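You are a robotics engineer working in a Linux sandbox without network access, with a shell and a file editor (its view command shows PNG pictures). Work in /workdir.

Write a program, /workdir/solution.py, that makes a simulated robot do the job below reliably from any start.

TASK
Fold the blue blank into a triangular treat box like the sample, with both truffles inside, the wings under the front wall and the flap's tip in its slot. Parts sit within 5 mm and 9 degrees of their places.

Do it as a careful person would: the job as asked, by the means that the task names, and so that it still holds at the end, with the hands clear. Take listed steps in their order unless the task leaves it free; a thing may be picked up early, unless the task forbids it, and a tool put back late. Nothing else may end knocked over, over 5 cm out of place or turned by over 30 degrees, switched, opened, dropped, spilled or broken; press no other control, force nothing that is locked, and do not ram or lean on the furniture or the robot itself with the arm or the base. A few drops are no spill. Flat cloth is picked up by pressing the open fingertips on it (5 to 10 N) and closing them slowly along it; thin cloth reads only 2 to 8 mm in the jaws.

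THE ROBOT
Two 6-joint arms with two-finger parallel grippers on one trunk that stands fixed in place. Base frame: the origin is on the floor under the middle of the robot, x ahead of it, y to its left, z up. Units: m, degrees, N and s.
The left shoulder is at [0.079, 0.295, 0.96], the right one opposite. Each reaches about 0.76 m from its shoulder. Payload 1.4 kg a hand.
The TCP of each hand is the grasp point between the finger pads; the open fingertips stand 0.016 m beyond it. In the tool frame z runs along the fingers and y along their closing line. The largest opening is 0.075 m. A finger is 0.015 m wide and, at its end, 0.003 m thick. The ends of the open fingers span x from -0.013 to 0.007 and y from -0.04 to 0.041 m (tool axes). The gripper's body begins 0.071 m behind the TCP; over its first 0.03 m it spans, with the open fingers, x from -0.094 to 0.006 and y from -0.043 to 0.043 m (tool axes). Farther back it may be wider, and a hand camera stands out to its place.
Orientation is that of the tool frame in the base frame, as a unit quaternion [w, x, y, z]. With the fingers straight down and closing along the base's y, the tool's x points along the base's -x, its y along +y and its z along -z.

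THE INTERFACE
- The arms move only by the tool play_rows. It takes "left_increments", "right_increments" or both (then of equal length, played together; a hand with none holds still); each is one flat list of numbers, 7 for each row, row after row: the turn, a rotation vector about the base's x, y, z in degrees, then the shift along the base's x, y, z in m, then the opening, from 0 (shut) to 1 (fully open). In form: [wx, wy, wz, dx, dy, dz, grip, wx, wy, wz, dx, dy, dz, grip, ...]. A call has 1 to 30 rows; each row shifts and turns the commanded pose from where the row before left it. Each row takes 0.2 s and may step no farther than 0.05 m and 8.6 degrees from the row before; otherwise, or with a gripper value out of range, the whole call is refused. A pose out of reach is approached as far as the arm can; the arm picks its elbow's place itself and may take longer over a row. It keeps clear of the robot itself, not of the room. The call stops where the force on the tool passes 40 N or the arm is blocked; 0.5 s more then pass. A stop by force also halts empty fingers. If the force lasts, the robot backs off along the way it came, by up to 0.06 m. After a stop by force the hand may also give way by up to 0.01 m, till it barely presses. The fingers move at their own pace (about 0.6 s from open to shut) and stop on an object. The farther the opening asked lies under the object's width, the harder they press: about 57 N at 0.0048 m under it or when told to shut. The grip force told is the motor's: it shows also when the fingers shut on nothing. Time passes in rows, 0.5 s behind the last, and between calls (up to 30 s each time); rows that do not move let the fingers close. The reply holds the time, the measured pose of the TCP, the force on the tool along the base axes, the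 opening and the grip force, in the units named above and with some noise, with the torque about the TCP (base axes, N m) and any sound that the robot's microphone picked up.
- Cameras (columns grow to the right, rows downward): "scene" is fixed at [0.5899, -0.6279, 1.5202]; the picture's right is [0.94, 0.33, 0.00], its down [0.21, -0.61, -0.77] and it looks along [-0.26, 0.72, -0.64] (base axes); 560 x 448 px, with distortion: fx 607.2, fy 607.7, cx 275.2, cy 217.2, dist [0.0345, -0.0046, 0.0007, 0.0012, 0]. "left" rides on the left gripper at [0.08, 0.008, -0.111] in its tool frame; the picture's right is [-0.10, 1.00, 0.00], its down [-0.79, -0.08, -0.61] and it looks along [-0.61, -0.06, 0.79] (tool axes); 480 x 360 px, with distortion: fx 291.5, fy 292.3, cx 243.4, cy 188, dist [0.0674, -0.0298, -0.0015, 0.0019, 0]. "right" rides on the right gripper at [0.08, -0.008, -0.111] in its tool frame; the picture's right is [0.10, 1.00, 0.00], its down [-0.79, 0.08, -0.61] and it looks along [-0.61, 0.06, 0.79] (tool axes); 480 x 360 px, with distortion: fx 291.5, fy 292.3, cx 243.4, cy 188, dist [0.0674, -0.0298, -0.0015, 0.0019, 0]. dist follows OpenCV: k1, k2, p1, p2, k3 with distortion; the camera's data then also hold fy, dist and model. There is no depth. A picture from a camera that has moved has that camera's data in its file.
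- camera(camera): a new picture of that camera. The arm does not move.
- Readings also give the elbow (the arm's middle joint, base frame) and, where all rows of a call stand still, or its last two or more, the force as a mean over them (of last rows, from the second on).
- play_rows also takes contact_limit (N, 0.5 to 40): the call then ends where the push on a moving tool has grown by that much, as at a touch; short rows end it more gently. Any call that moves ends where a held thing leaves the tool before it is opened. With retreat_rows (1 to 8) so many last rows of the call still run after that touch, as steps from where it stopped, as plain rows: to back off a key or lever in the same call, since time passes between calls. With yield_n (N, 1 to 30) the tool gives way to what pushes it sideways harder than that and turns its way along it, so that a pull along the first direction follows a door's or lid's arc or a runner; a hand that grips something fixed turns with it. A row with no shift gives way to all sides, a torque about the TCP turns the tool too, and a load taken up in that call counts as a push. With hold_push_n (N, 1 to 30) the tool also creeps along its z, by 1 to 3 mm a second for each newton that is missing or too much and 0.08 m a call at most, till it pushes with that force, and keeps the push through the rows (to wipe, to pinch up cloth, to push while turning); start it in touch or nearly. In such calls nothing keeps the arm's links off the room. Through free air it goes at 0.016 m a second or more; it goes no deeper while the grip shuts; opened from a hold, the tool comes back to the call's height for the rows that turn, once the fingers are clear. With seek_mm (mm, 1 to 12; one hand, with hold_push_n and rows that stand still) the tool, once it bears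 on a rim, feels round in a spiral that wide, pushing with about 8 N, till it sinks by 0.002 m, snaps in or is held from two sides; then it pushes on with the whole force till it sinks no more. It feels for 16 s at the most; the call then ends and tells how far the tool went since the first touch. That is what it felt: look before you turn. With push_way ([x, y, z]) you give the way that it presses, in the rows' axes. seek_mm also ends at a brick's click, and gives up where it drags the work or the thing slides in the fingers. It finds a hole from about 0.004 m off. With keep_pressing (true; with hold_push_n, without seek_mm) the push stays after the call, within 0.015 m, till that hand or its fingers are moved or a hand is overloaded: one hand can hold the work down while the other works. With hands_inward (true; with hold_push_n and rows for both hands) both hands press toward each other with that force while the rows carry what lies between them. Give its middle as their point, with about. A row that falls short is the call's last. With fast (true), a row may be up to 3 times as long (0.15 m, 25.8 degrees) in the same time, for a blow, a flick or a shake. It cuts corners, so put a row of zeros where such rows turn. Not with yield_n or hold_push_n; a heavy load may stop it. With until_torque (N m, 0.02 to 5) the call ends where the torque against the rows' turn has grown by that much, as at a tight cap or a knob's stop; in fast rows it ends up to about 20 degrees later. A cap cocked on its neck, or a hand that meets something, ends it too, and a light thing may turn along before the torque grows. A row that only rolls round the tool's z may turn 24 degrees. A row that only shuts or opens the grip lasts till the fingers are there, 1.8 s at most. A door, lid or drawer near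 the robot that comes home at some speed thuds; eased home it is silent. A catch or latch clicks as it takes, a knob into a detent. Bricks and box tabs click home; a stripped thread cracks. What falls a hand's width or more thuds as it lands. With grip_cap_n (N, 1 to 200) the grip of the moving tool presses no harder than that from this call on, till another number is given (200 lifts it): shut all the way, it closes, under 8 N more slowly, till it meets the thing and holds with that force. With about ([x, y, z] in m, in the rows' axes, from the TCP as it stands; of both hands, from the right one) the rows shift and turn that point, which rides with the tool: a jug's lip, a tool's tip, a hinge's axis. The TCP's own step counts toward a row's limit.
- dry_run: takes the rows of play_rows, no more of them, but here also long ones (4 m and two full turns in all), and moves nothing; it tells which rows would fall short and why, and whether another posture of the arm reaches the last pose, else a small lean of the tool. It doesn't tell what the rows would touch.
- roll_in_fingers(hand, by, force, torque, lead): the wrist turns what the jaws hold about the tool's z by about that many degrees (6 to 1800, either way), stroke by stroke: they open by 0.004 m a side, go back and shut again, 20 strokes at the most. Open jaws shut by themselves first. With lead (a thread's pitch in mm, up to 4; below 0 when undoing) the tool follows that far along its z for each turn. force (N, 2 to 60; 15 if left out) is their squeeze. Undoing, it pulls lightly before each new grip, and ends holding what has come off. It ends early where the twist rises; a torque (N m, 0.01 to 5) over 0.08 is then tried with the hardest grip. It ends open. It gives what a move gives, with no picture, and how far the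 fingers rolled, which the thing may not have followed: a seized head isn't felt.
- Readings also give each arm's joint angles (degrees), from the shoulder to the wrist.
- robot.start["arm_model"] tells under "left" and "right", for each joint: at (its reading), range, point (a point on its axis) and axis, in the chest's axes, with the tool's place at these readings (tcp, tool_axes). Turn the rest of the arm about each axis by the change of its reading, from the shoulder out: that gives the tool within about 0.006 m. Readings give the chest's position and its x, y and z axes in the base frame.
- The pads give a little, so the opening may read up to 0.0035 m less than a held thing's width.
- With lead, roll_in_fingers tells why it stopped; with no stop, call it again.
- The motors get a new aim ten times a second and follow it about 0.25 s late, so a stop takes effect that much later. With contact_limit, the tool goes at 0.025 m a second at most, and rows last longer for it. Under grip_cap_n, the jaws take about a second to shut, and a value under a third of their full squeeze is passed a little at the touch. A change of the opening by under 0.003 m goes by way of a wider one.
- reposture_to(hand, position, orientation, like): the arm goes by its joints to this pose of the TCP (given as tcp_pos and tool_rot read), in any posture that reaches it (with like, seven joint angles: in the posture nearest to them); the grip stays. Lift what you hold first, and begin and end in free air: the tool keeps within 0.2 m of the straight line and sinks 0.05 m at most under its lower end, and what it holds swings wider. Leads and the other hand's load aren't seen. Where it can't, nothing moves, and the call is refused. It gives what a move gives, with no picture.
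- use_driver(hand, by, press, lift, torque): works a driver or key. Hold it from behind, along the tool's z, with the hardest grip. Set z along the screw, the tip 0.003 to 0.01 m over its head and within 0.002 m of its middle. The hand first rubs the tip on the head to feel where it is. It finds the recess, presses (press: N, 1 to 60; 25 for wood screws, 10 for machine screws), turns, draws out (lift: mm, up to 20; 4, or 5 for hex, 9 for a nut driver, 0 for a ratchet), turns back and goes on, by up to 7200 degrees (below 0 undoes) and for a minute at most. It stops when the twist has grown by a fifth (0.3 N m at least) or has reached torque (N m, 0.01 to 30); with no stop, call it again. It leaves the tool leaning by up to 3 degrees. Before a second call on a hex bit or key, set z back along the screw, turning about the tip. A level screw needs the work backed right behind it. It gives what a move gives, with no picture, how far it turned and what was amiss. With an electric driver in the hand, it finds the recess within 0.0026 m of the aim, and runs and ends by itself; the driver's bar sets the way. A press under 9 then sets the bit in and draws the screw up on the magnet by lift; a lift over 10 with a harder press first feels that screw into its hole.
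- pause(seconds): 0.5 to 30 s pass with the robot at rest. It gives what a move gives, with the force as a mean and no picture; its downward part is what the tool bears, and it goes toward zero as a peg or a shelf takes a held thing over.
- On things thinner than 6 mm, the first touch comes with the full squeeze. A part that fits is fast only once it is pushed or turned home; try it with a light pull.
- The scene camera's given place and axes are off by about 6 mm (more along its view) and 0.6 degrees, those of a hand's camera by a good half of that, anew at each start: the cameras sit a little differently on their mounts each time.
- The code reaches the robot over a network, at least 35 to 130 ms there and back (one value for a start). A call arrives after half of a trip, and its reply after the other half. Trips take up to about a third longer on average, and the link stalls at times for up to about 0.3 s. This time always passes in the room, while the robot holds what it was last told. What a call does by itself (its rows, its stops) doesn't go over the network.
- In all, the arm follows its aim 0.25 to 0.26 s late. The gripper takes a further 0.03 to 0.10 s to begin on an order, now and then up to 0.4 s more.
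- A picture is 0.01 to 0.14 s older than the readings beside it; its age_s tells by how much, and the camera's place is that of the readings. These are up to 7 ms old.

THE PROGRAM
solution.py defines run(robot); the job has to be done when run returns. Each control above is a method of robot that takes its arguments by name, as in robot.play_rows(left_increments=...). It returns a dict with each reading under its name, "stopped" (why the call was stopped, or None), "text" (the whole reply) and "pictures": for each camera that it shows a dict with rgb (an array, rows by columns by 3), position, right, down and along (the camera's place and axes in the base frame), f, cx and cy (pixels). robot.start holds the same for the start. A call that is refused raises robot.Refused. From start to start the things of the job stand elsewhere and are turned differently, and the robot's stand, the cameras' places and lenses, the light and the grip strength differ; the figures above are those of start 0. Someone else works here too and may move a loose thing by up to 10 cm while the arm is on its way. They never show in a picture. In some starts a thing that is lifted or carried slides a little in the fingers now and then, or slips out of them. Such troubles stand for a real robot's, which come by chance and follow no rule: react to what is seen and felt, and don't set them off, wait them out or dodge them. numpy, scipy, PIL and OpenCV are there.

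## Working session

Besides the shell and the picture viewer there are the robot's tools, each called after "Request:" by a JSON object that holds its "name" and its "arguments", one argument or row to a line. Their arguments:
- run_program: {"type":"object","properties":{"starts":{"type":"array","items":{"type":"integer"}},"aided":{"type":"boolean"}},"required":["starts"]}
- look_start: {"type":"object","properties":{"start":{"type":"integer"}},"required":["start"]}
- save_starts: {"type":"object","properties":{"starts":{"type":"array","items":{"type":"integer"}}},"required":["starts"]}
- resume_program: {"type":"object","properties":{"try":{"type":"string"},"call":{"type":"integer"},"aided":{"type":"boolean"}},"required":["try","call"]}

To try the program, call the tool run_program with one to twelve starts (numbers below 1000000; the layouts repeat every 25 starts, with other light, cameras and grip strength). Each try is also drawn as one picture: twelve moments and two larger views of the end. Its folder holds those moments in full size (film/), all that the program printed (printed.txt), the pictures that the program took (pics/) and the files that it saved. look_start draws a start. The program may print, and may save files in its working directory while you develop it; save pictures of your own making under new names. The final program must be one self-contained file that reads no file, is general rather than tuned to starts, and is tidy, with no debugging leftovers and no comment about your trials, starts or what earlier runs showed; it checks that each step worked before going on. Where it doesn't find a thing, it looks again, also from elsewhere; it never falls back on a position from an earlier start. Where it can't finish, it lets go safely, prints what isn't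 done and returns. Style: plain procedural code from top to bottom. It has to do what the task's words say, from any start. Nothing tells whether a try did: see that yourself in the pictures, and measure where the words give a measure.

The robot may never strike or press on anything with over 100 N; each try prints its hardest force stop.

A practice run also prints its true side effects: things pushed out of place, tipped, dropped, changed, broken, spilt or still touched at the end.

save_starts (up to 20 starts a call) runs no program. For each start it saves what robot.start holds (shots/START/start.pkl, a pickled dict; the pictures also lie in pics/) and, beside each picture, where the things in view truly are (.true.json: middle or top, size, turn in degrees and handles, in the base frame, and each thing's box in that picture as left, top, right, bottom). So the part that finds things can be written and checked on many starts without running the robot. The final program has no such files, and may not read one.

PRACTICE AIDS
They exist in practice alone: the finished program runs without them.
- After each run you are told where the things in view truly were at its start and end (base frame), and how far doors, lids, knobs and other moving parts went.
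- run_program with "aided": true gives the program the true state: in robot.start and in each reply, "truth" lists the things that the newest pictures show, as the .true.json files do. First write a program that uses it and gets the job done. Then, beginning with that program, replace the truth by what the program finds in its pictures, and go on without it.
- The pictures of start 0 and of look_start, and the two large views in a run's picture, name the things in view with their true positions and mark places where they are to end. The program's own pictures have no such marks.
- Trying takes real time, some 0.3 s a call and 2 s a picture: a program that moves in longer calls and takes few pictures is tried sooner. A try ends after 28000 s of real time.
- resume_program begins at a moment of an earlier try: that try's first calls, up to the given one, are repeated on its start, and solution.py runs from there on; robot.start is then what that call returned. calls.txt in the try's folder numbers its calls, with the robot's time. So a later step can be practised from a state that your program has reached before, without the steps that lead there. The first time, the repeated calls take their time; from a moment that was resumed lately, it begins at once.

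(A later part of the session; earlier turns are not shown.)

```bash
cd /workdir; cat p2/c_ctl.py
```

```text
# ---------------------------------------------------------------- moving the arms

HANDS = ('left', 'right')
FULL_OPENING = 75.0
SQUEEZE = {'left': 200, 'right': 1.5}  # N; the right hand handles the soft truffles
FRICTION = np.radians([0.38, 1.3, 0.68, 0.95, 0.8, 0.72])  # how far a moving joint trails its command
STIFFNESS = np.array([80, 80, 80, 10, 10, 10]) * 1000.0  # N mm per radian
# corners of the gripper's body and camera, from the fingertips
BULK = [(x, y, z) for y in (-43, 43) for x, z in ((-98, -86), (2, -86), (-98, -130))] + [(96, -30, -120), (96, 30, -120)]

# The estimate: both arms' joint errors, the blank's place and its crease angles.
ERRORS = {'left': slice(0, 6), 'right': slice(6, 12)}
PLACE = slice(12, 15)
ANGLES = slice(15, 23)
SLOT_OF = {n: 15 + k for k, n in enumerate(FOLDS)}

state = {}


class Trouble(Exception):
    """A step did not work."""


class Slipped(Trouble):
    """The jaws lost their hold."""


def read_arm(reply, hand):
    arm = state[hand]
    w, x, y, z = reply[hand + '_tool_rot']
    pose = frame(Rotation.from_quat([x, y, z, w]).as_matrix(), np.array(reply[hand + '_tcp_pos']) * 1000) @ TIP
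    arm['q'] = inverse(arm, pose, np.radians(reply[hand + '_joint angles'])[JOINTS])
    arm['width'], arm['squeeze'] = reply[hand + '_width'] * 1000, reply[hand + '_gripper_force']
    arm['torque'] = np.array(reply[hand + '_torque'])


def set_up(robot):
    state.update(robot=robot, estimate=np.zeros(23), sounds='', doubt={}, slack=1, inside=[],
                 covariance=np.diag(np.array([1, 1.5, 1.5, 3, 3, 3] * 2 + [15, 15, 3] + [0.3] * 8) ** 2))
    for hand in HANDS:
        arm = state[hand] = make_arm(robot.start, hand)
        read_arm(robot.start, hand)
        arm.update(command=arm['q'], aim=arm['q'], way=np.zeros(6), sag=np.zeros(6), press=0, opening=FULL_OPENING, seen=False)


def errors(hand):
    return np.radians(state['estimate'][ERRORS[hand]])


def tip_pose(hand, key='q'):
    return forward(state[hand], state[hand][key] + errors(hand))


def joints_for(hand, pose, near):
    return inverse(state[hand], pose, near + errors(hand)) - errors(hand)


def heading(hand, point):
    """Direction and distance from the arm's shoulder to a point."""
    x, y = (point[:2] - state[hand]['point'][0][:2])
    return np.degrees(np.arctan2(y, x)), np.hypot(x, y)


def joint_room(arm, q):
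    """Degrees to spare to the nearest joint limit or to a stretched elbow."""
    return min(np.degrees(np.r_[q - arm['range'][:, 0], arm['range'][:, 1] - q]).min(), np.degrees(q[2]) - 15)


def leeway(hand, poses):
    """The least room, in degrees to a joint limit or mm of the gripper's body to the table, along the poses."""
    arm, room = state[hand], np.inf
    way, _ = heading(hand, poses[0][:3, 3])
    q = np.radians([way, 40, 70, 70, 90, 0])
    for pose in between(forward(arm, q), poses[0], 200, 30)[:-1]:
        q = joints_for(hand, pose, q)
    for pose in poses:
        q = joints_for(hand, pose, q)
        if np.abs(gap(forward(arm, q + errors(hand)), pose)).max() > 0.05:
            return -90
        room = min(room, joint_room(arm, q), apply(pose, BULK)[:, 2].min() - TABLE - 5)
    return room


def choose(hand, poses_for, options, what):
    """The first option whose poses leave the arm good room, else the roomiest."""
    best, most = None, 4
    for option in options:
        room = leeway(hand, poses_for(option))
        if room >= 10:
            return option
        if room > most:
            best, most = option, room
    if best is None:
        raise Trouble('%s is out of reach' % what)
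    return best


def play(rows_of, still=2, cap=None):
    """Send each hand its rows (joint command, opening), then some rows that stand still."""
    numbers = {hand: [] for hand in rows_of}
    for k in range(max(map(len, rows_of.values())) + still):
        steps = {}
        for hand, rows in rows_of.items():
            arm = state[hand]
            before = forward(arm, arm['command']) @ inv(TIP)
            arm['command'], arm['opening'] = rows[min(k, len(rows) - 1)]
            d = gap(before, forward(arm, arm['command']) @ inv(TIP))
            steps[hand] = np.r_[np.degrees(d[3:]), d[:3] / 1000]
        parts = 1 + int(max(max(np.linalg.norm(s[:3]) / 8.4, np.linalg.norm(s[3:]) / 0.048) for s in steps.values()))
        for hand, s in steps.items():
            numbers[hand] += [[*(s / parts), np.clip(state[hand]['opening'] / FULL_OPENING, 0, 1)]] * parts
    count = len(numbers[hand])
    for chunk in np.array_split(np.arange(count), -(-count // 30)):
        reply = state['robot'].play_rows(**{hand + '_increments': np.array(rows)[chunk].ravel().tolist()
                                            for hand, rows in numbers.items()}, grip_cap_n=cap or max(SQUEEZE[hand] for hand in rows_of))
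        for hand in HANDS:
            read_arm(reply, hand)
        state['sounds'] += reply['text'] if 'click' in reply['text'] else ''
        stop = reply['stopped'] or ('out of reach' in reply['text'] and 'short of its aim')
        if stop:
            for hand in rows_of:
                state[hand].update(command=state[hand]['q'], aim=state[hand]['q'], press=0)
            raise (Slipped if 'held thing' in stop else Trouble)('the arm was ' + stop)


def plan(hand, poses, opening=None, press=0, push=(0, 0, 0), step=20, turn=5):
    """Rows through the poses, leading the joints by their friction, a downward press and any other push (N).

    A press is taken off before the hand moves, and put on gently at the first pose."""
    arm, rows = state[hand], []

    def add(width):
        force = np.add(push, (0, 0, -arm['press']))
        lead = arm['sag'] + FRICTION * arm['way'] + force @ forward(arm, arm['aim'], True)[1][:3] / STIFFNESS
        rows.append((arm['aim'] + lead, width))

    openings = np.broadcast_to(arm['opening'] if opening is None else opening, len(poses))
    previous = arm['q']
    if press < arm['press']:
        arm['press'] = press
        add(arm['opening'])
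    for pose, width in zip(poses, openings):
        for point in between(tip_pose(hand, 'aim'), pose, step, turn):
            q = joints_for(hand, point, arm['aim'])
            if joint_room(arm, q) < min(1, joint_room(arm, arm['q']) - 1):
                arm['aim'] = arm['q']
                raise Trouble('a pose is out of the %s arm\'s reach' % hand)
            arm['way'] = np.clip(arm['way'] + (q - previous) / np.radians(0.12), -1, 1)
            arm['aim'] = previous = q
            add(width)
        while arm['press'] < press:
            arm['press'] = min(press, arm['press'] + np.clip(arm['press'], 2, 6))
            add(width)
    return rows


def move(hand, *poses, still=2, cap=None, **how):
    play({hand: plan(hand, list(poses), **how)}, still, cap)


def note_sag(hand):
    """At rest in free air: what the joints trail their command by, beyond their friction."""
    arm = state[hand]
    lag = arm['command'] - arm['q']
    arm['sag'] = np.where(np.abs(arm['way']) == 1, lag - arm['way'] * FRICTION, np.clip(arm['sag'], lag - FRICTION, lag + FRICTION))


def off_aim(hand):
    return np.linalg.norm(gap(tip_pose(hand), tip_pose(hand, 'aim'))[:3])


def settle(hand, tolerance=0.8):
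    """Work the joints up to their aim, in free air."""
    arm = state[hand]
    for _ in range(4):
        note_sag(hand)
        if off_aim(hand) < tolerance:
            return
        missing, levers = arm['aim'] - arm['q'], np.linalg.norm(forward(arm, arm['q'], True)[1][:3], axis=0)
        way = np.sign(missing) * (np.abs(missing) * levers > tolerance / 3)
        lead = arm['sag'] + FRICTION * way * np.where(way == arm['way'], 1, 0.8)
        arm['way'] = way
        play({hand: [(np.where(way, arm['aim'], arm['q']) + lead, arm['opening'])]})


def regardless(action):
    """Do something in which the jaws may well lose their hold, which stops the robot."""
    for _ in range(3):
        try:
            return action()
        except Slipped:
            continue


def grip(hand, opening, still=3, cap=None):
    play({hand: [(state[hand]['command'], opening)]}, still, cap)


def eased(hand, pose):
    """The pose, its fingers tilted away from the shoulder as far as the arm's reach needs."""
    spot = shift(*pose[:3, 3]) @ turn_z(heading(hand, pose[:3, 3])[0])
    tilts = [spot @ turn_y(-tilt) @ inv(spot) @ pose for tilt in range(0, 61, 4)]
    return choose(hand, lambda tilted: [tilted], tilts, 'a pose')


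def travel(hand, pose, opening=None):
    """Go to a pose by way of the free air over the blank."""
    arm, rows, height = state[hand], [], free_height()
    for k, stop in enumerate((tip_pose(hand, 'aim'), pose)):
        above = eased(hand, shift(z=max(0, TABLE + height - stop[2, 3])) @ stop)
        q = arm['aim']
        for point in between(tip_pose(hand, 'aim'), above, 100, 20):
            q = joints_for(hand, eased(hand, point) if k else point, q)
        stops = np.linspace(arm['aim'], q, 2 + int(np.degrees(np.abs(q - arm['aim']).max()) / 7))[1:]
        poses = [forward(arm, joints + errors(hand)) for joints in stops]
        dips = [k * (TABLE + height - point[2, 3]) for point in poses]
        poses = [eased(hand, shift(z=dip) @ point) if dip > 3 else point for point, dip in zip(poses, dips)]
        rows += plan(hand, poses, opening if k else None, step=45, turn=8)
    play({hand: rows + plan(hand, [pose], opening, step=25, turn=7)})


def upright(hand, point, tilt):
    """A pose at the point, the fingers tilted away from the shoulder."""
    return shift(*point) @ turn_z(heading(hand, np.array(point))[0]) @ turn_y(-tilt) @ DOWN


def park(hand):
    travel(hand, upright(hand, (340, 400 if hand == 'left' else -400, TABLE + 190), 0), FULL_OPENING)


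# ---------------------------------------------------------------- keeping track of the blank


def blank():
    return panel_frames(state['estimate'][PLACE], state['estimate'][ANGLES])


def angle_of(name):
    return state['estimate'][SLOT_OF[name]]


def height_of(name):
    """How high a panel reaches over the table."""
    return apply(blank()[name], OUTLINE[name])[:, 2].max() - TABLE


def free_height():
    return max(90, max(map(height_of, NAMES)) + 30)


def crease(name):
    """Frame on a crease: x along the parent's plane toward the panel, y along the crease, z off the inner face."""
    return blank()[PANELS[name][0]] @ CREASE[name]


def expect(name, angle, spread):
    """Note the angle that a crease should have now, and how unsure that is."""
    k = SLOT_OF[name]
    state['estimate'][k] = angle
    state['covariance'][k, :] = state['covariance'][:, k] = 0
    state['covariance'][k, k] = 0.3 ** 2
    state['doubt'][name] = spread


def may_have_moved(distance, turn):
    state['doubt']['place'] = np.maximum(state['doubt'].get('place', 0), (distance, turn))


def calibrate_camera(hand, picture):
    """Find the camera's place on the hand from the fully open fingertips."""
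    arm = state[hand]
    ends = np.array([[2, -39.3, 0], [2, 39.3, 0]])
    pixels = [fingertip_pixel(picture, guess) for guess in project(picture, arm['mount_read'], ends)]
    if pixels[0] is None or pixels[1] is None:
        return False
    d = rays(picture, arm['mount_read'], pixels)
    depth = np.linalg.lstsq(np.c_[-d[0], d[1]], ends[1] - ends[0], rcond=None)[0]
    arm['mount'] = frame(arm['mount_read'][:3, :3], ends.mean(0) - depth @ d / 2)
    return True


def search(picture, blue, sharp, view, estimate, doubt):
    """Scan the doubtful place and angles for the best match with the picture."""
    known = np.isfinite(blue).astype(np.float32)
    blurred = cv2.GaussianBlur(np.nan_to_num(blue), (0, 0), 2) / (cv2.GaussianBlur(known, (0, 0), 2) + 1e-6)
    blurred[known == 0] = np.nan
    lines = np.clip((cv2.dilate(sharp, np.ones((5, 5), np.uint8)) - 0.01) * 60, 0, 1) + 0 * blue
    estimate = estimate.copy()
    distance, turn = doubt['place']
    cell = max(2.5, distance / 12)
    grid = np.stack(np.meshgrid(*[np.arange(-distance, distance + 0.1, cell)] * 2), -1).reshape(-1, 2)
    trials = []
    for yaw in np.linspace(-turn, turn, 1 + 2 * int(np.ceil(turn / 2.5))):
        camera, frames = view(estimate + np.eye(23)[14] * yaw)
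        index, _, normal, step = expected_edges(picture, camera, frames)
        if step.any():
            pixels = project(picture, camera, rim_points(frames, index[step > 0]) + np.c_[grid, np.zeros(len(grid))][:, None])
            scores = np.nansum(step_support(blurred, pixels, normal[step > 0], 2 + cell), -1)
            trials.append((scores.max(), *grid[scores.argmax()], yaw))
    if trials:
        estimate[PLACE] += max(trials)[1:]
    for name in FOLDS:
        if doubt[name] > 4:
            trials, now = [], estimate[SLOT_OF[name]]
            for change in np.arange(-3, max(110, now + 20), 6 if name == 'tip' else 3) - now:
                _, pixels, normal, step = expected_edges(picture, *view(estimate + np.eye(23)[SLOT_OF[name]] * change))
                support = np.where(step == 1, step_support(blurred, pixels, normal, 3), sample(lines, pixels))
                crowd = np.maximum(0, 1 - np.linalg.norm(pixels - pixels[:, None], axis=2) / 7).sum(1)
                score = np.nansum((support - 0.35) / crowd * np.where(step == 0.5, 0.4, 1))
                trials.append((score - 2.5 * np.log1p((change / doubt[name]) ** 2), change))
            estimate[SLOT_OF[name]] += max(trials)[1]
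    return estimate


def fit_picture(hand, picture, doubt):
    """The estimate and covariance that fit the picture, and per panel how many plain edge points match and show."""
    arm, blue, sharp, prior = state[hand], blueness(picture), sharpness(picture), state['estimate']
    q = inverse(arm, camera_pose(picture) @ inv(arm['mount_read']), arm['q'])
    drift = np.zeros(23)
    drift[ERRORS[hand]] = np.array([0.15, 0.15, 0.15, 0.6, 0.4, 0.3]) * doubt.get('arm', 1)
    drift[PLACE] = np.array(doubt['place'])[[0, 0, 1]] / 2 if 'place' in doubt else 0.2
    drift[ANGLES] = [doubt.get(n, 0.5) for n in FOLDS]
    information = np.linalg.inv(state['covariance'] + np.diag(drift ** 2))

    def view(x):
        return forward(arm, q + np.radians(x[ERRORS[hand]])) @ arm['mount'], panel_frames(x[PLACE], x[ANGLES])

    def across(x):
        camera, frames = view(x)
        return (project(picture, camera, rim_points(frames, index[found])) * normal[found]).sum(1)

    def seen_from_camera(x):
        camera, frames = view(x)
        return (inv(camera) @ frames['base'])[:3, 3]

    J = np.stack([seen_from_camera(prior + d) - seen_from_camera(prior) for d in np.eye(23) * 0.01], 1) / 0.01
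    blur = np.sqrt(np.trace(J @ state['covariance'] @ J.T)) + 2 * (doubt.get('arm', 1) - 1)
    scan = np.maximum(doubt.get('place', 0), np.clip((2 * blur, blur / 2), (2.5, 1), (45, 10)))
    unsure = np.hypot(np.sqrt(np.diag(state['covariance'])), drift)[ANGLES]
    x = search(picture, blue, sharp, view, prior, dict(zip(FOLDS, unsure), place=scan))
    prior = np.r_[prior[:ANGLES.start], x[ANGLES]]
    for reach in (20, 14, 9, 6, 4, 3, 3)[2 if blur < 4 and scan[0] < 40 else 0:]:
        index, pixels, normal, step = expected_edges(picture, *view(x))
        if len(index) < 20:
            return None
        offset = np.where(step > 0, find_steps(blue, pixels, normal, step, reach), find_lines(sharp, pixels, normal, min(reach, 6)))
        offset[np.isnan(sample(blue, pixels))] = np.nan
        found = np.isfinite(offset)
        if found.sum() < 20:
            return None
        here = across(x)
        J = np.stack([across(x + d) - here for d in np.eye(23) * 0.01], 1) / 0.01
        change = np.zeros(23)
        for _ in range(5):
            miss = offset[found] - J @ change
            weight = np.maximum(step[found], 0.5) ** 2 / (1 + (miss * 4 / reach) ** 2) / (reach / 1.5) ** 2
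            change = np.linalg.solve(information + (J.T * weight) @ J, (J.T * weight) @ offset[found] + information @ (prior - x))
        x = x + change
    plain = (step == 1) & np.isfinite(sample(blue, pixels + 4 * normal) + sample(blue, pixels - 4 * normal))
    matched = np.bincount(RIM_OWNER[index[found][plain[found] & (np.abs(miss) < 1.5)]], minlength=len(NAMES))
    shown = np.bincount(RIM_OWNER[index[plain]], minlength=len(NAMES))
    state['fits'] = state.get('fits', []) + [dict(x=x, view=view(x), picture=picture, blur=blur, pixels=pixels, found=found, miss=miss, matched=matched, shown=shown)]
    return dict(estimate=x, covariance=np.linalg.inv(information + (J.T * weight) @ J), matched=matched, shown=shown)


def look(hand):
    """Fit the blank to a new picture of the hand's camera and update the estimate; False if it does not fit."""
    arm = state[hand]
    note_sag(hand)
    picture = arm['picture'] = state['robot'].camera(camera=hand)['pictures'][hand]
    if not arm['seen'] and arm['width'] > FULL_OPENING - 2 and not calibrate_camera(hand, picture):
        return False
    for doubt in (state['doubt'], {**state['doubt'], 'arm': 4, 'place': np.maximum(state['doubt'].get('place', 0), (45, 12))}):
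        fit = fit_picture(hand, picture, doubt)
        if fit is None:
            continue
        astray = [n for n, matched, shown in zip(NAMES, fit['matched'], fit['shown']) if shown > 2 * matched + 3 and n in FOLDS]
        again = astray and fit_picture(hand, picture, {**doubt, **dict.fromkeys(astray, 25)})
        if again and (2 * again['matched'] - again['shown']).sum() > (2 * fit['matched'] - fit['shown']).sum() + 6:
            fit = again
        if fit['matched'].sum() >= max(25 if np.max(doubt.get('place', 0)) < 50 else 70, 0.75 * fit['shown'].sum()):
            break
    else:
        return False
    state.update(estimate=fit['estimate'], covariance=fit['covariance'], doubt={})
    arm['seen'] = True
    return True
```

```bash
cd /workdir; cat p2/d_fold.py
```

```text
# ---------------------------------------------------------------- creasing, with the left hand
# The fingers close across the crease: the inner one is on the parent's side, the outer one
# beyond the panel. Lean is their turn about the crease, tilt their slant along it.

TILTS = (8, 12, 16, 20, 25, 30, 35, 40)
JAW_STEP = 3.5  # smaller changes of the opening go by way of a wider one
LENGTH = {'front': 68, 'back': 73, 'flap': 44.5, 'tip': 9.1, 'left end': 58.4, 'right end': 58.4}


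def outward(H):
    """+1 if the frame's y points away from the left shoulder, else -1."""
    return 1 if H[:2, 1] @ (H[:2, 3] - state['left']['point'][0][:2]) > 0 else -1


def fingers(H, x, y, z, lean, tilt, side):
    return H @ shift(x, y, z) @ turn_y(-lean) @ turn_z(90 * side) @ turn_y(-tilt) @ DOWN


def astride(name, inner, y, lean, opening, tilt, lift=0):
    """The pose with the inner fingertip at x = inner on the parent, pressed flat on the table."""
    H = blank()['base'] @ CREASE[name]
    return fingers(H, inner + opening / 2 * cos(lean), y, lift + 0.04 * tilt + opening / 2 * sin(lean), lean, tilt, outward(H))


def view_of(hand, point, height, lean=0):
    """A pose at that height which has the point in the free part of the hand camera's picture."""
    def pose(tilt):
        far = (height / cos(lean) - 32 * sin(tilt)) / (cos(tilt) - 0.35 * sin(tilt))
        return (shift(*point) @ turn_z(heading(hand, point)[0] + lean) @ turn_x(lean) @ turn_y(-tilt) @ DOWN
                @ shift(0.35 * far - 32, 0, -far))
    return pose(choose(hand, lambda tilt: [pose(tilt)], range(8, 50, 4), 'a view'))


def survey(hand='left', opening=FULL_OPENING):
    """Look at the whole blank from above; if need be from other sides too, searching ever wider."""
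    for higher, lean, *wider in ((0, 0, 60, 25), (25, 20, 130, 50), (90, 0, 130, 180), (90, -20, 200, 180), (150, 0, 0, 0)):
        travel(hand, view_of(hand, blank()['base'][:3, 3], free_height() + higher, lean), opening)
        if look(hand):
            return
        may_have_moved(*wider)
    raise Trouble('the blank is not to be seen')


def back_off(hand, distance=30):
    pose = tip_pose(hand, 'aim')
    move(hand, *[eased(hand, pose @ shift(z=-d)) for d in (distance / 2, distance)], still=1)


def aim(hand, pose, opening):
    """Go to a pose near the blank and look from there; pose() follows the estimate."""
    for _ in range(3):
        travel(hand, eased(hand, pose()), opening)
        if not look(hand):
            may_have_moved(30, 12)
            survey(hand, opening)
        elif np.linalg.norm(gap(tip_pose(hand), pose())[:3]) < 20:
            return
    raise Trouble('the blank does not stay in view')


def pushed(spot, way, angle):
    """How the flat blank moves in its own frame when its edge is pushed at spot until it has turned by angle."""
    middle, gyration = np.array([0, 11]), 75
    lever = (spot[0] - middle[0]) * sin(way) - (spot[1] - middle[1]) * cos(way)
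    pivot = shift(*(middle + gyration ** 2 / lever * np.array([-sin(way), cos(way)])))
    return pivot @ turn_z(np.sign(lever) * angle) @ inv(pivot)


def place_of(T):
    return np.array([*T[:2, 3], np.degrees(np.arctan2(T[1, 0], T[0, 0]))])


def push_flat(cost):
    """Push an edge of the flat blank along the table with a finger's inner face, to the place of least cost."""
    edges = [((50, -90), 180), ((38, -103), 90), ((50, 95), 180), ((25, 134.2), -137)]
    edges += [((86, -37.8), 120), ((84, 14), -120)] if max(map(angle_of, ENDS)) < 4 else []
    edges += [((-x, y), 180 - way) for (x, y), way in edges]
    pushes = sorted(((spot, way, angle) for spot, way in edges for angle in (10, 20, 32)
                     if apply(blank()['base'], (spot[0] - 10 * cos(way), spot[1] - 10 * sin(way), 0))[0] > state['home'][0] - 85),
                    key=lambda push: cost(place_of(blank()['base'] @ pushed(*push))))

    def poses(option):
        (spot, way, angle), lean, tilt = option
        edge = shift(*spot) @ turn_z(way + 180)
        side = outward(blank()['base'] @ pushed(spot, way, angle / 2) @ edge)
        stops = [(0, 10, 35), (0, 10, 0)] + [(a, -12 * (a > 0), 0) for a in np.linspace(0, angle, 5)]
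        return [fingers(blank()['base'] @ pushed(spot, way, a) @ edge, x - 20 * cos(lean), 0, z + 20 * sin(lean), -lean, tilt, side)
                for a, x, z in stops]
    options = [(push, lean, tilt) for push in pushes[:12] for lean, tilt in ((10, 10), (10, 25), (28, 10), (28, 25), (10, 40))]
    option = choose('left', poses, options, 'the blank')
    aim('left', lambda: poses(option)[0], 40)
    move('left', *poses(option)[1:], press=5, step=8)
    state['estimate'][PLACE] = way_to(place_of(blank()['base'] @ pushed(*option[0])))[-1]
    may_have_moved(20 + option[0][2] / 2, 8 + option[0][2] / 2)
    survey()


def lift_poses(name, y, tilt):
    return [astride(name, 0, y, lean, LENGTH[name], tilt) for lean in (0, 28, 56)]


def lift(name, y):
    """First fold of a flat panel: catch its edge against the pinned crease and lean the hand over."""
    length = LENGTH[name]
    tilt = choose('left', lambda t: lift_poses(name, y, t), TILTS, 'the ' + name)
    opening = min(FULL_OPENING, length + 6)
    inner, lean = length + 2.5 - opening, -0.5
    aim('left', lambda: astride(name, inner, y, 0, opening, tilt, 35 + height_of(name)), opening)
    move('left', astride(name, inner, y, lean, opening, tilt, 6))
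    settle('left')
    for _ in range(7):
        pressed = astride(name, inner, y, lean, opening, tilt)
        move('left', pressed, press=20, still=3)
        uneven = state['left']['torque'] @ crease(name)[:3, 1] / (0.01 * opening) - 0.1
        st('down %.1f %.2f' % (lean, uneven), name=name)
        if abs(uneven) < 0.3:
            break
        lean -= np.clip(uneven * 0.75, -0.8, 0.8)
    for cap, still in ((5, 6), (9, 2)):
        try:
            grip('left', opening - 15, still, cap)
        except Slipped:
            move('left', pressed, press=20, cap=5)
        st('caught', name=name)
        if state['left']['width'] < opening - 2.5:
            break
    inner, poses = length - 0.5 - state['left']['width'], []
    for angle in np.arange(8, 57, 8):
        x, z = length * cos(angle) - min(inner, 0), length * sin(angle)
        poses.append(astride(name, inner, y, lean + np.degrees(np.arctan2(z, x)), np.hypot(x, z) - max(inner, 0), tilt))
    move('left', *poses, press=20, turn=8.4, still=0, cap=10)
    st('leaned', cam='left', name=name)
    regardless(lambda: move('left', poses[-1], opening=min(FULL_OPENING, state['left']['width'] + 10), still=1))
    back_off('left')
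    expect(name, rest_angle(angle), 10)
    may_have_moved(8, 4)


def check_pinch(name):
    arm = state['left']
    if arm['width'] > 3 or arm['width'] < 0.1 and arm['squeeze'] < 1.12 * arm['empty squeeze']:
        state['doubt'][name] = 20
        raise Trouble('the fingers missed the ' + name)


def slope_of(*names):
    return sum(angle_of(n) for n in names)


def at_tip(way, tilt, drop=0, spot=None):
    """The pose that pinches the tip near its crease, the fingers at this angle to the table."""
    H = crease('tip') @ turn_y(slope_of('back', 'flap')) @ shift(z=-drop)
    spot = way if spot is None else spot
    return fingers(H, 3.5 * cos(spot), 0, 3.5 * sin(spot), way - 90, tilt, outward(H))


def inspect_tip(expected):
    """Look at the tip nearly edge-on, where its angle shows best."""
    def pose(tilt):
        return at_tip(min(130, slope_of('back', 'flap') + expected + 22), tilt) @ shift(z=-35)
    tilt = choose('left', lambda t: [pose(t)], TILTS, 'the tip')
    state['doubt'].update(flap=8, back=6)
    expect('tip', expected, 20)
    aim('left', lambda: pose(tilt), 30)
    expect('tip', expected, 25)
    if not look('left'):
        raise Trouble('the tip is not to be seen')
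    expect('tip', angle_of('tip'), 0.5)


def turn_tip(deepest, last, height):
    """Pinch the tip, which stands off the table, turn it to the deepest slope at that height, and back to the last."""
    def around(tilt):
        return at_tip(first, tilt, spot=slope_of('back', 'flap', 'tip'))
    first, drop = max(42, slope_of('back', 'flap', 'tip')), crease('tip')[2, 3] - TABLE - height
    tilt = choose('left', lambda t: [around(t) @ shift(z=-20), around(t), at_tip(deepest, t, drop)], TILTS, 'the tip')
    aim('left', lambda: around(tilt) @ shift(z=-35), 30)
    move('left', around(tilt) @ shift(z=-12), opening=16, step=10)
    settle('left')
    look('left')
    move('left', around(tilt), step=5)
    settle('left')
    st('around', cam='left', name='tip')
    grip('left', 0)
    st('pinched', cam='left', name='tip')
    check_pinch('tip')
    move('left', *[at_tip(first + (deepest - first) * t, tilt, drop * min(1, 1.5 * t)) for t in np.linspace(0.1, 1, 12)], turn=8)
    st('rolled', cam='left', name='tip')
    move('left', *[at_tip(deepest + (last - deepest) * t, tilt, drop * (1 - t)) for t in np.linspace(0.2, 1, 5)], turn=8, still=1)
    let_go(10)
    may_have_moved(10, 5)


def held(name, depth, y, angle, tilt, side, place=None, lag=0):
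    """The pose that pinches a panel at this angle, depth from its crease; lag turns the hand on about the pinch."""
    moved = np.eye(4) if place is None else shift(place[0], place[1], TABLE) @ turn_z(place[2]) @ inv(blank()['base'])
    return fingers(moved @ crease(name), depth * cos(angle), y, depth * sin(angle), angle - 90 + lag, tilt, side)


def reach_for(name, length, y, angle, tilt, side):
    """The pose from which the fingers slide over a raised panel's edge."""
    return held(name, length, y, angle_of(name), tilt, side, lag=angle - angle_of(name)) @ shift(z=-8)


def pinch(name, length, y, tilt, side, angle):
    """Take a raised panel by its edge, bringing it to the given angle; gives the depth of the pinch from the crease."""
    def approach():
        now = angle_of(name)
        slant, inset = angle - now, min(14, (length * sin(now) - 6) / sin(angle))
        return held(name, length - inset / cos(slant), y, now, tilt, side, lag=slant), inset * np.tan(np.radians(abs(slant))), inset / cos(slant)
    aim('left', lambda: approach()[0] @ shift(z=-45), 30)
    pose, spread, inset = approach()
    across = np.sign(angle - angle_of(name)) * np.sign(pose[:3, 1] @ crease(name)[:3, 0])
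    pose = pose @ shift(y=across * spread / 2)
    move('left', pose @ shift(z=-15), pose, opening=spread + 14, step=10)
    settle('left', 1.5)
    st('around', cam='left', name=name)
    if off_aim('left') > 6:
        raise Trouble('the fingers did not get around the ' + name)
    depth = length - inset
    steps = [held(name, depth, y, a, tilt, side, lag=angle - a) for a in np.linspace(angle_of(name), angle, 4)]
    move('left', *steps, opening=[spread + 3, max(spread / 2, 0), 0, 0], step=30, still=3)
    st('pinched', cam='left', name=name)
    check_pinch(name)
    return depth


def let_go(opening):
    grip('left', opening, still=2)
    back_off('left')


def fold(name, depths):
    """Pinch a lifted panel and bend it over; the table holds the base."""
    side, length, start = outward(crease(name)), LENGTH[name], max(52, angle_of(name))
    deepest, tilt = choose('left', lambda option: [reach_for(name, length, 0, start, option[1], side)] + [
        held(name, length - 14, 0, a, option[1], side) for a in (start, 90, option[0])],
        [(deepest, tilt) for deepest in depths for tilt in TILTS], 'the ' + name)
    depth = pinch(name, length, 0, tilt, side, start)
    move('left', *[held(name, depth, 0, a, tilt, side) for a in np.linspace(start, deepest, 14)], press=1, turn=8, still=3)
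    st('folded', cam='left', name=name)
    move('left', *[held(name, depth, 0, a, tilt, side) for a in np.linspace(deepest, rest_angle(deepest), 10)], turn=8)
    let_go(14)
    expect(name, rest_angle(deepest), 6)
    may_have_moved(12, 6)


def way_to(place, count=8):
    now = state['estimate'][PLACE]
    return np.linspace(now, (*place[:2], now[2] + wrap(place[2] - now[2])), count)


def carry(place, ends=ENDS):
    """Pinch a standing end behind its wing and slide the blank toward a place, as far as the arm can in one grip."""
    def poses(option):
        share, angle, tilt, name, y, side = option
        return [reach_for(name, 46, y, angle_of(name), tilt, side)] + [
            held(name, 32, y, a, tilt, side, stop) for a, stop in zip([angle_of(name)] + [angle] * share, way_to(place, 7))]
    options = [(share, angle, tilt, name, 11 * back, side * back) for share in (6, 5, 4, 3) for angle in (100, 90, 110)
               for tilt, side in ((0, 1), (12, 1), (25, -1), (35, -1)) for name, back in zip(ENDS, (-1, 1))
               if name in ends and angle_of(name) > 60]
    share, angle, tilt, name, y, side = choose('left', poses, options, 'the blank\'s next place')
    depth = pinch(name, 46, y, tilt, side, angle_of(name))
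    stops = way_to(place, 13)[:2 * share + 1]
    move('left', *[held(name, depth, y, angle, tilt, side, stop) for stop in stops], turn=6, step=10)
    state['estimate'][PLACE] = stops[-1]
    let_go(12)
    may_have_moved(15, 8)


def raise_wall(name):
    """Pinch the near end and tip the base over a long wall's crease; the table holds that wall."""
    def poses(option):
        deepest, turn, tilt, side = option
        place = state['estimate'][PLACE] + (0, 0, turn)
        H = panel_frames(place, np.zeros(len(FOLDS)))['base'] @ CREASE[name]
        return [reach_for('left end', 46, -11, angle_of('left end'), tilt, side), held('left end', 32, -11, 97, tilt, side)] + [
            H @ turn_y(a) @ inv(H) @ held('left end', 32, -11, 97, tilt, side, place) for a in np.linspace(0, deepest, 8)]
    depths, grips = ((54,), ((12, -1), (17, -1))) if name == 'back' else ((66, 58), ((35, 1), (45, 1), (0, -1), (-10, -1)))
    options = [(deepest, turn, *hold) for deepest in depths for hold in grips for turn in (0, 8, -8, 16, -16)]
    deepest, turn, tilt, side = option = choose('left', poses, options, 'the ' + name)
    pinch('left end', 46, -11, tilt, side, angle_of('left end'))
    path = poses(option)[1:]
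    move('left', *path, turn=8)
    st('tipped %s' % (option,), cam='left')
    move('left', *path[:0:-1], turn=8)
    state['estimate'][PLACE] += (0, 0, turn)
    let_go(12)
    expect(name, rest_angle(deepest), 8)
    may_have_moved(10, 5)


def on_wing(name, angle, end_angle):
    """The pose that pinches a wing, the fingers pointing down its crease, with the wing and its end at these angles."""
    end = PANELS[name][0]
    H = crease(end) @ turn_y(-end_angle) @ inv(CREASE[end]) @ CREASE[name]
    up = np.sign(H[2, 1])
    return H @ turn_y(-angle) @ shift(16, up * 9) @ turn_x(-90 * up) @ DOWN @ turn_y(6)


def fold_wing(name):
    """Pinch the wing of a standing end and roll it inward, pressing the blank on the table so that it stays.

    The end leans outward meanwhile, or the wing's corner would meet the base."""
    end = PANELS[name][0]

    def poses(deepest):
        first, rest = angle_of(name), rest_angle(deepest)
        keys = np.array([(first, angle_of(end)), (max(first, 50), angle_of(end)), (125, 73), (deepest, 73), (125, 75), (rest + 4, 100)])
        return [on_wing(name, *keys[0]) @ shift(z=-22), on_wing(name, *keys[0])] + [
            on_wing(name, *key) for a, b in zip(keys, keys[1:]) for key in np.linspace(a, b, 2 + int(np.linalg.norm(b - a) / 8))[1:]]
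    deepest = choose('left', poses, (158, 152, 146, 140), 'the ' + name)
    aim('left', lambda: poses(deepest)[0] @ shift(z=-23), 24)
    path = poses(deepest)
    move('left', *path[:2], opening=16, step=10)
    settle('left', 1.5)
    st('around %s' % (deepest,), cam='left', name=name)
    grip('left', 0)
    st('pinched', name=name)
    check_pinch(name)
    k = int(np.argmin([np.abs(p - on_wing(name, deepest, 73)).max() for p in path]))
    move('left', *path[1:k + 1], press=8, turn=8.4, still=2)
    st('rolled %d' % deepest, cam='left', name=name)
    move('left', *path[k + 1:], press=8, turn=8.4, still=0)
    move('left', path[-1], still=1)
    st('back', cam='left', name=name)
    let_go(14)
    expect(name, rest_angle(deepest) - 4, 8)
    state['doubt'][end] = 2
    may_have_moved(15, 10)


def scoop_path(name, deepest):
    """Where the inner finger pins the parent, the (lean, opening) of each row, and the angle reached."""
    length, first = LENGTH[name], angle_of(name)
    pinned = min(FULL_OPENING - 4 - length * cos(first), max(length + 3, 28))
    deepest = min(deepest, np.degrees(np.arccos(max(-1, (1 - pinned) / length))))
    keys = [(2, pinned + max(0, length * cos(first)) + 4)]
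    for angle in np.arange(first + 10, 100, 10):
        x, z = pinned + length * cos(angle), length * sin(angle)
        lean = np.degrees(np.arctan2(z, x) - np.arcsin(length * sin(first) / np.hypot(x, z)))
        if first < 55 and angle - lean < 62:
            keys.append((lean, x * cos(lean) + z * sin(lean) - 2))
    touch = max(6, min(pinned, length) / 2)
    for x, z in ((0, min(12, length / 2)), (touch * cos(deepest), touch * sin(deepest) + (CARD / 2 if name != 'tip' else -1))):
        keys.append((np.degrees(np.arctan2(z, pinned + x)), np.hypot(z, pinned + x)))
    leans, openings = np.array(keys[::-1]).T
    steps = np.linspace(openings[-1], openings[0], 1 + max(2, int((openings[-1] - openings[0]) / JAW_STEP)))
    return pinned, list(zip(np.interp(steps, np.maximum.accumulate(openings), leans), steps)), deepest


def scoop(name, y, deepest):
    """Pin the parent with one finger and sweep a raised panel over with the other."""
    def poses(tilt):
        pinned, rows, _ = scoop_path(name, deepest)
        return [astride(name, -pinned, y, *row, tilt) for row in (rows[0], max(rows))]
    tilt = choose('left', poses, TILTS, 'the ' + name)
    aim('left', lambda: shift(z=height_of(name) + 25) @ poses(tilt)[0], FULL_OPENING)
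    pinned, rows, reached = scoop_path(name, deepest)
    path, openings = [astride(name, -pinned, y, *row, tilt) for row in rows], [row[1] for row in rows]
    move('left', shift(z=6) @ path[0], opening=openings[0], step=12)
    settle('left')
    move('left', path[0], press=10, still=1)
    st('pinned %.0f reach %.0f' % (pinned, reached), name=name)
    move('left', *path[1:], opening=openings[1:], press=10, turn=4, still=4, cap=6)
    st('scooped', cam='left', name=name)
    move('left', *path[-3::-2], path[0], opening=openings[-3::-2] + openings[:1], press=10, turn=8, still=1)
    move('left', eased('left', shift(z=max(height_of(name), LENGTH[name]) + 15) @ path[0]), still=0)
    expect(name, max(angle_of(name), rest_angle(reached)), 6)
    may_have_moved(6, 3)
```

```bash
cd /workdir; cat p2/d_fill.py p2/z_dev.py
```

```text
# ---------------------------------------------------------------- the truffles, with the right hand

TRUFFLE = 25
IN_DISH, IN_BOX = 14, 11  # height of a truffle's middle


def clearance(pose, opening, points):
    """How far the nearest of the points is from the fingers and the gripper's body."""
    x, y, z = apply(inv(pose), points).T
    y = np.abs(y) - opening / 2
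    fingers_gap = np.max([z, x - 2 - np.minimum(6, -0.3 * z), 0.81 * (0.73 * z - 7 - x), -y, 0.95 * (y - 3 + 0.33 * z)], 0)
    return np.minimum(fingers_gap, np.max([86 + z, np.abs(x) - 100, y + opening / 2 - 43], 0)).min()


def surface_of(truffles):
    ring = [(*polar(TRUFFLE / 2, angle), z) for angle in range(0, 360, 30) for z in (0, 8)]
    return np.reshape(truffles, (-1, 1, 3)) + ring


def around_truffle(middle, tilt, lean, roll, opening, floor):
    """The pose around a truffle, raised if the fingertips would come lower than floor, and by how much."""
    pose = upright('right', middle, 0) @ inv(DOWN) @ turn_x(lean) @ turn_y(-tilt) @ DOWN @ turn_z(roll) @ shift(2.5, 0, 5.5)
    ends = [(x, y * (opening / 2 + 3), 0) for x in (-7, 2) for y in (-1, 1)]
    raised = max(0, TABLE + floor - apply(pose, ends)[:, 2].min())
    return shift(z=raised) @ pose, raised


def hand_turns(point):
    """Tilts, leans and rolls of the right hand, as upright as its reach allows."""
    least = choose('right', lambda tilt: [upright('right', point, tilt)], range(4, 50, 4), 'the truffle')
    return [(tilt, lean, roll) for tilt in (least, least + 5) for lean in (0, 12, -12) for roll in range(-105, 106, 15)]


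def truffles_in_view(picture, height):
    return gold_balls(picture, tip_pose('right') @ state['right']['mount'], height)


def is_inside(spot):
    """Whether a point, given in the blank's frame, is over the base."""
    return (np.abs(spot[:2]) < (48, 33)).all()


def loose_truffles(near, radius):
    """The truffles that the right hand's camera shows outside the box and near a point, the nearest first."""
    seen = truffles_in_view(state['robot'].camera(camera='right')['pictures']['right'], IN_DISH)
    seen = [t for t in seen if not is_inside(apply(inv(blank()['base']), t)) and np.linalg.norm((t - near)[:2]) < radius]
    return sorted(seen, key=lambda t: np.linalg.norm(t - near))


def count_truffles(put_in):
    """Look into the box. A truffle that was put in and shows neither there nor beside it lies under a wing."""
    survey('right', 0 if holds_truffle() else FULL_OPENING)
    seen = [apply(inv(blank()['base']), t) for t in truffles_in_view(state['right']['picture'], IN_BOX)]
    seen = [t for t in seen if np.linalg.norm(t) < 125]
    hidden = sorted(put_in, key=lambda t: min([np.linalg.norm(t - other) for other in seen], default=0))[len(seen):]
    state['inside'] = [t for t in seen if is_inside(t)] + hidden
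    print('   inside', state['inside'], len(hidden))


def find_truffle():
    """Look over the table to the right of the box, and then round it."""
    for offset in ((-25, -240), (-25, -140), (40, -300), (-25, -370), (0, -40), (80, -160), (0, 100)):
        spot = np.array([*(state['home'] + offset), TABLE])
        travel('right', view_of('right', spot, free_height()), FULL_OPENING)
        found = loose_truffles(spot, 130)
        if found:
            return found
    raise Trouble('no truffle is to be seen')


def pick_truffle():
    """Take a truffle gently, from where the camera last shows it."""
    def worth(turn):
        pose, raised = around_truffle(truffle, *turn, opening, 6.5)
        return min(7, clearance(pose, opening, obstacles)) - 2 * raised - abs(turn[2]) / 60
    opening = TRUFFLE + 14
    truffle, *others = find_truffle()
    obstacles = np.vstack([rim_points(blank()), *surface_of(others)])
    turn = choose('right', lambda t: [around_truffle(truffle, *t, opening, 6.5)[0]], sorted(hand_turns(truffle), key=worth)[::-1], 'the truffle')
    travel('right', shift(z=50) @ around_truffle(truffle, *turn, opening, 6.5)[0], opening)
    for height in (24, 0):
        seen = loose_truffles(truffle, 20)
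        print('   truffle', truffle, seen, turn, [np.array(t['centre']) * 1000 for n, t in DEV['truth'].items() if n.startswith('gold')])
        if not seen:
            raise Trouble('the truffle is not where it was')
        truffle = seen[0]
        pose = around_truffle(truffle, *turn, opening, 6.5)[0]
        move('right', shift(z=24) @ pose, shift(z=height) @ pose, step=10)
        settle('right', 1.5)
    st('around', 'right', cam='right')
    state['taken from'] = pose
    grip('right', 0, still=8)
    st('gripped', 'right', cam='right')
    move('right', shift(z=30) @ pose, step=10)
    if not holds_truffle():
        raise Trouble('the truffle is not in the fingers')


def holds_truffle():
    return state['right']['opening'] == 0 and abs(state['right']['width'] - TRUFFLE + 3) < 6


def way_into_box():
    """The choice of spot and hand turn, and the function that gives the poses from above the box down to that spot."""
    def poses(option):
        (u, v), turn = option
        return [around_truffle(apply(base(), (u * share, v, IN_BOX + 1 + z)), *turn, opening, 3)[0] for share, z in ((0.3, 50), (0.5, 25), (1, 0))]

    def worth(option):
        path = poses(option)
        middles = [apply(pose, (-2.5, 0, -5.5)) for pose in path]
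        room = min(min(clearance(pose, opening, obstacles), np.linalg.norm(obstacles - middle, axis=1).min() - TRUFFLE / 2 + 3)
                   for pose, middle in zip(path, middles))
        return min(8, room) - (middles[-1][2] - TABLE) / 2

    def base():
        return panel_frames(state['estimate'][PLACE], ())['base']
    opening, obstacles = TRUFFLE + 6, np.vstack([rim_points(blank()), *apply(base(), surface_of(state['inside']))])
    options = [((u, v), turn) for turn in hand_turns(base()[:3, 3]) for u in (-21, -15, 15, 21) for v in (-8, -2)]
    option = choose('right', poses, sorted(options, key=worth)[::-1], 'the box')
    print('   into', option, worth(option))
    return lambda: poses(option)


def fill():
    """Bring one more truffle into the box."""
    poses = way_into_box()
    if not holds_truffle():
        pick_truffle()
    aim('right', lambda: shift(z=30) @ poses()[0], 0)
    move('right', *poses()[:2], step=12)
    settle('right', 1.5)
    if not holds_truffle():
        count_truffles(state['inside'])
        raise Trouble('the truffle has slipped out')
    st('over', 'right', cam='right')
    regardless(lambda: move('right', poses()[2], step=8))
    spot = apply(inv(blank()['base']), apply(poses()[2], (-2.5, 0, -5.5)))
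    st('down', 'right', cam='right')
    grip('right', TRUFFLE + 7.5)
    st('released', 'right', cam='right')
    move('right', *poses()[1::-1], step=12, still=0)
    count_truffles(state['inside'] + [spot])


# ---------------------------------------------------------------- DEV
import pickle
np.set_printoptions(precision=1, suppress=True, linewidth=200)
DEV = dict(calls=0, truth={}, n=0)
import builtins
def print(*a):
    with open('log.txt', 'a') as f: builtins.print(*a, file=f)
    if str(a[0]).startswith(('The box', 'While')): builtins.print(*a)
class Spy:
    def __init__(s, robot): s.robot = robot; s.start = robot.start; s.Refused = getattr(robot, 'Refused', Exception); s.note(robot.start)
    def note(s, r):
        k = 0
        for t in r.get('truth') or []:
            n = t['name'].replace('blue box blank ', '')
            if 'truffle' in n and 'dish' not in n: n += str(k); k += 1
            DEV['truth'][n] = t
        if r.get('pictures'): DEV['pic'] = r['pictures']
        if 'left_tcp_pos' in r: DEV['last'] = {k: v for k, v in r.items() if k not in ('pictures', 'truth')}
    def __getattr__(s, name):
        def f(**k):
            r = getattr(s.robot, name)(**k); DEV['calls'] += 1; s.note(r)
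            t = r.get('text', '')
            if r.get('stopped'): print('   STOP', DEV['calls'], r['stopped'][:70], r['left_width'], r['left_gripper_force'])
            for w in ('out of reach', 'click', 'thud', 'slid', 'slip'):
                if w in t: print('   !!', DEV['calls'], [l for l in t.split('\n') if w in l][0][:160])
            return r
        return f
def tr():
    T = DEV['truth']
    if 'blue box blank' not in T: return ''
    b = T['blue box blank']
    return 'T %.0f %.0f %.0f %s' % (*np.array(b['centre'][:2]) * 1000, b['yaw'], 't%.0f ' % b['tilt'] if b['tilt'] > .9 else '') + angles_line(T)
def angles_line(T):
    old = DEV.setdefault('shown', {}); new = {n: T[n]['now'] for n in FOLDS if n in T and abs(T[n]['now'] - old.get(n, 0)) > 1.2}; old.update(new)
    return ' '.join('%s=%.0f' % (short(n), a) for n, a in new.items())
def short(n): return n.replace('left ', 'L').replace('right ', 'R')
def where(h, name=None): return (inv(crease(name) if name else blank()['base']) @ tip_pose(h))[:3, 3]
def st(tag, h='left', cam=None, name=None):
    if cam: state['robot'].camera(camera=cam)
    print(' ', tag, DEV['calls'], 'w %.1f f %.1f' % (state[h]['width'], state[h]['squeeze']), 'F', np.array(DEV['last'][h + '_ft_force']), 'tip', where(h, name), tr() if cam else '')
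_look = look
def draw_fit(f):
    im = cv2.resize(f['picture']['rgb'][..., ::-1], None, fx=2, fy=2, interpolation=cv2.INTER_CUBIC); cam, fr = f['view']
    for n in NAMES: cv2.polylines(im, [np.round((project(f['picture'], cam, apply(fr[n], OUTLINE[n])) + .5) * 2 * 8 - 4).astype(np.int32)], True, (0, 255, 255), 1, cv2.LINE_AA, 3)
    good = np.zeros(len(f['pixels']), bool); good[f['found']] = np.abs(f['miss']) < 1.5
    for p, g in zip(f['pixels'], good): cv2.circle(im, tuple(np.round((p + .5) * 2).astype(int).tolist()), 2, (0, 200, 0) if g else (0, 0, 255), -1)
    return im
def errs():
    T = DEV['truth']
    return ' '.join('%s%+.0f' % (short(n), angle_of(n) - T[n]['now']) for n in FOLDS if n in T and abs(angle_of(n) - T[n]['now']) > (9 if n == 'tip' or 'wing' in n else 3.5))
def look(hand):
    import copy, gzip
    old = where(hand); state.pop('fits', None); before = copy.deepcopy({k: v for k, v in state.items() if k != 'robot'})
    ok = _look(hand); fits = state.pop('fits', [])
    f = ([f for f in fits if f['x'] is state['estimate']] or fits or [None])[-1]
    print('L' + hand[0], DEV['calls'], ok, '%d/%d b%.1f' % (f['matched'].sum(), f['shown'].sum(), f['blur']) if f else '', 'x2' * (len(fits) > 1), 'j', where(hand) - old, np.round(state['estimate'][PLACE]).astype(int),
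          tr() or ' '.join('%s=%.0f' % (short(n), angle_of(n)) for n in FOLDS if abs(angle_of(n)) > 1.5), 'ERR ' + errs() if errs() else '')
    if f: cv2.imwrite('fit_%03d.jpg' % DEV['calls'], draw_fit(f))
    pickle.dump((hand, before, DEV['pic'], DEV['truth']), gzip.open('look_%03d.pkl' % DEV['calls'], 'wb', 1))
    return ok
def checkpoint(name):
    print('CHECKPOINT', name, DEV['calls']); pickle.dump(({k: v for k, v in state.items() if k != 'robot'}, DEV), open('ck_%s.pkl' % name, 'wb'))
def begin(robot, resume=None):
    if resume:
        import glob
        a, b = pickle.load(open(glob.glob('/workdir/runs/%s*/ck_%s.pkl' % resume)[0], 'rb')); state.update(a); DEV.update(b); state['robot'] = Spy(robot); [state[h].setdefault('press', 0) for h in HANDS]
    else: set_up(Spy(robot))
def probe(tag, name, h='left'):
    keep = {k: (state[k].copy()) for k in ('estimate', 'covariance', 'doubt')}
    rd = inv(crease(name)) @ tip_pose(h)
    state['covariance'] = state['covariance'] + np.diag([0, 0, 0, 1.5, 1, 1] * 2 + [1, 1, .3] + [0] * 8) ** 2
    ok = _look(h); state.pop('fits', None)
    T = inv(crease(name)) @ tip_pose(h); w = state[h]['width']
    def d(T):
        y = T[:3, 1] * np.sign(T[0, 1]); a, b = T[:3, 3] + y * w / 2, T[:3, 3] - y * w / 2
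        return 'A %.1f %.1f B %.1f %.1f lean %.1f' % (a[0], a[2], b[0], b[2], np.degrees(np.arctan2(y[2], y[0])))
    print(' ', tag, DEV['calls'], ok, 'w %.1f f %.1f' % (w, state[h]['squeeze']), 'F', crease(name)[:3, :3].T @ np.array(DEV['last'][h + '_ft_force']),
          'Ty %.2f' % (crease(name)[:3, 1] @ np.array(DEV['last'][h + '_torque'])), '| read', d(rd), '| cam', d(T), 'dq', (state['estimate'] - keep['estimate'])[ERRORS[h]], 'ang %.0f' % DEV['truth'].get(name, {}).get('now', -1))
    state.update(keep)
```

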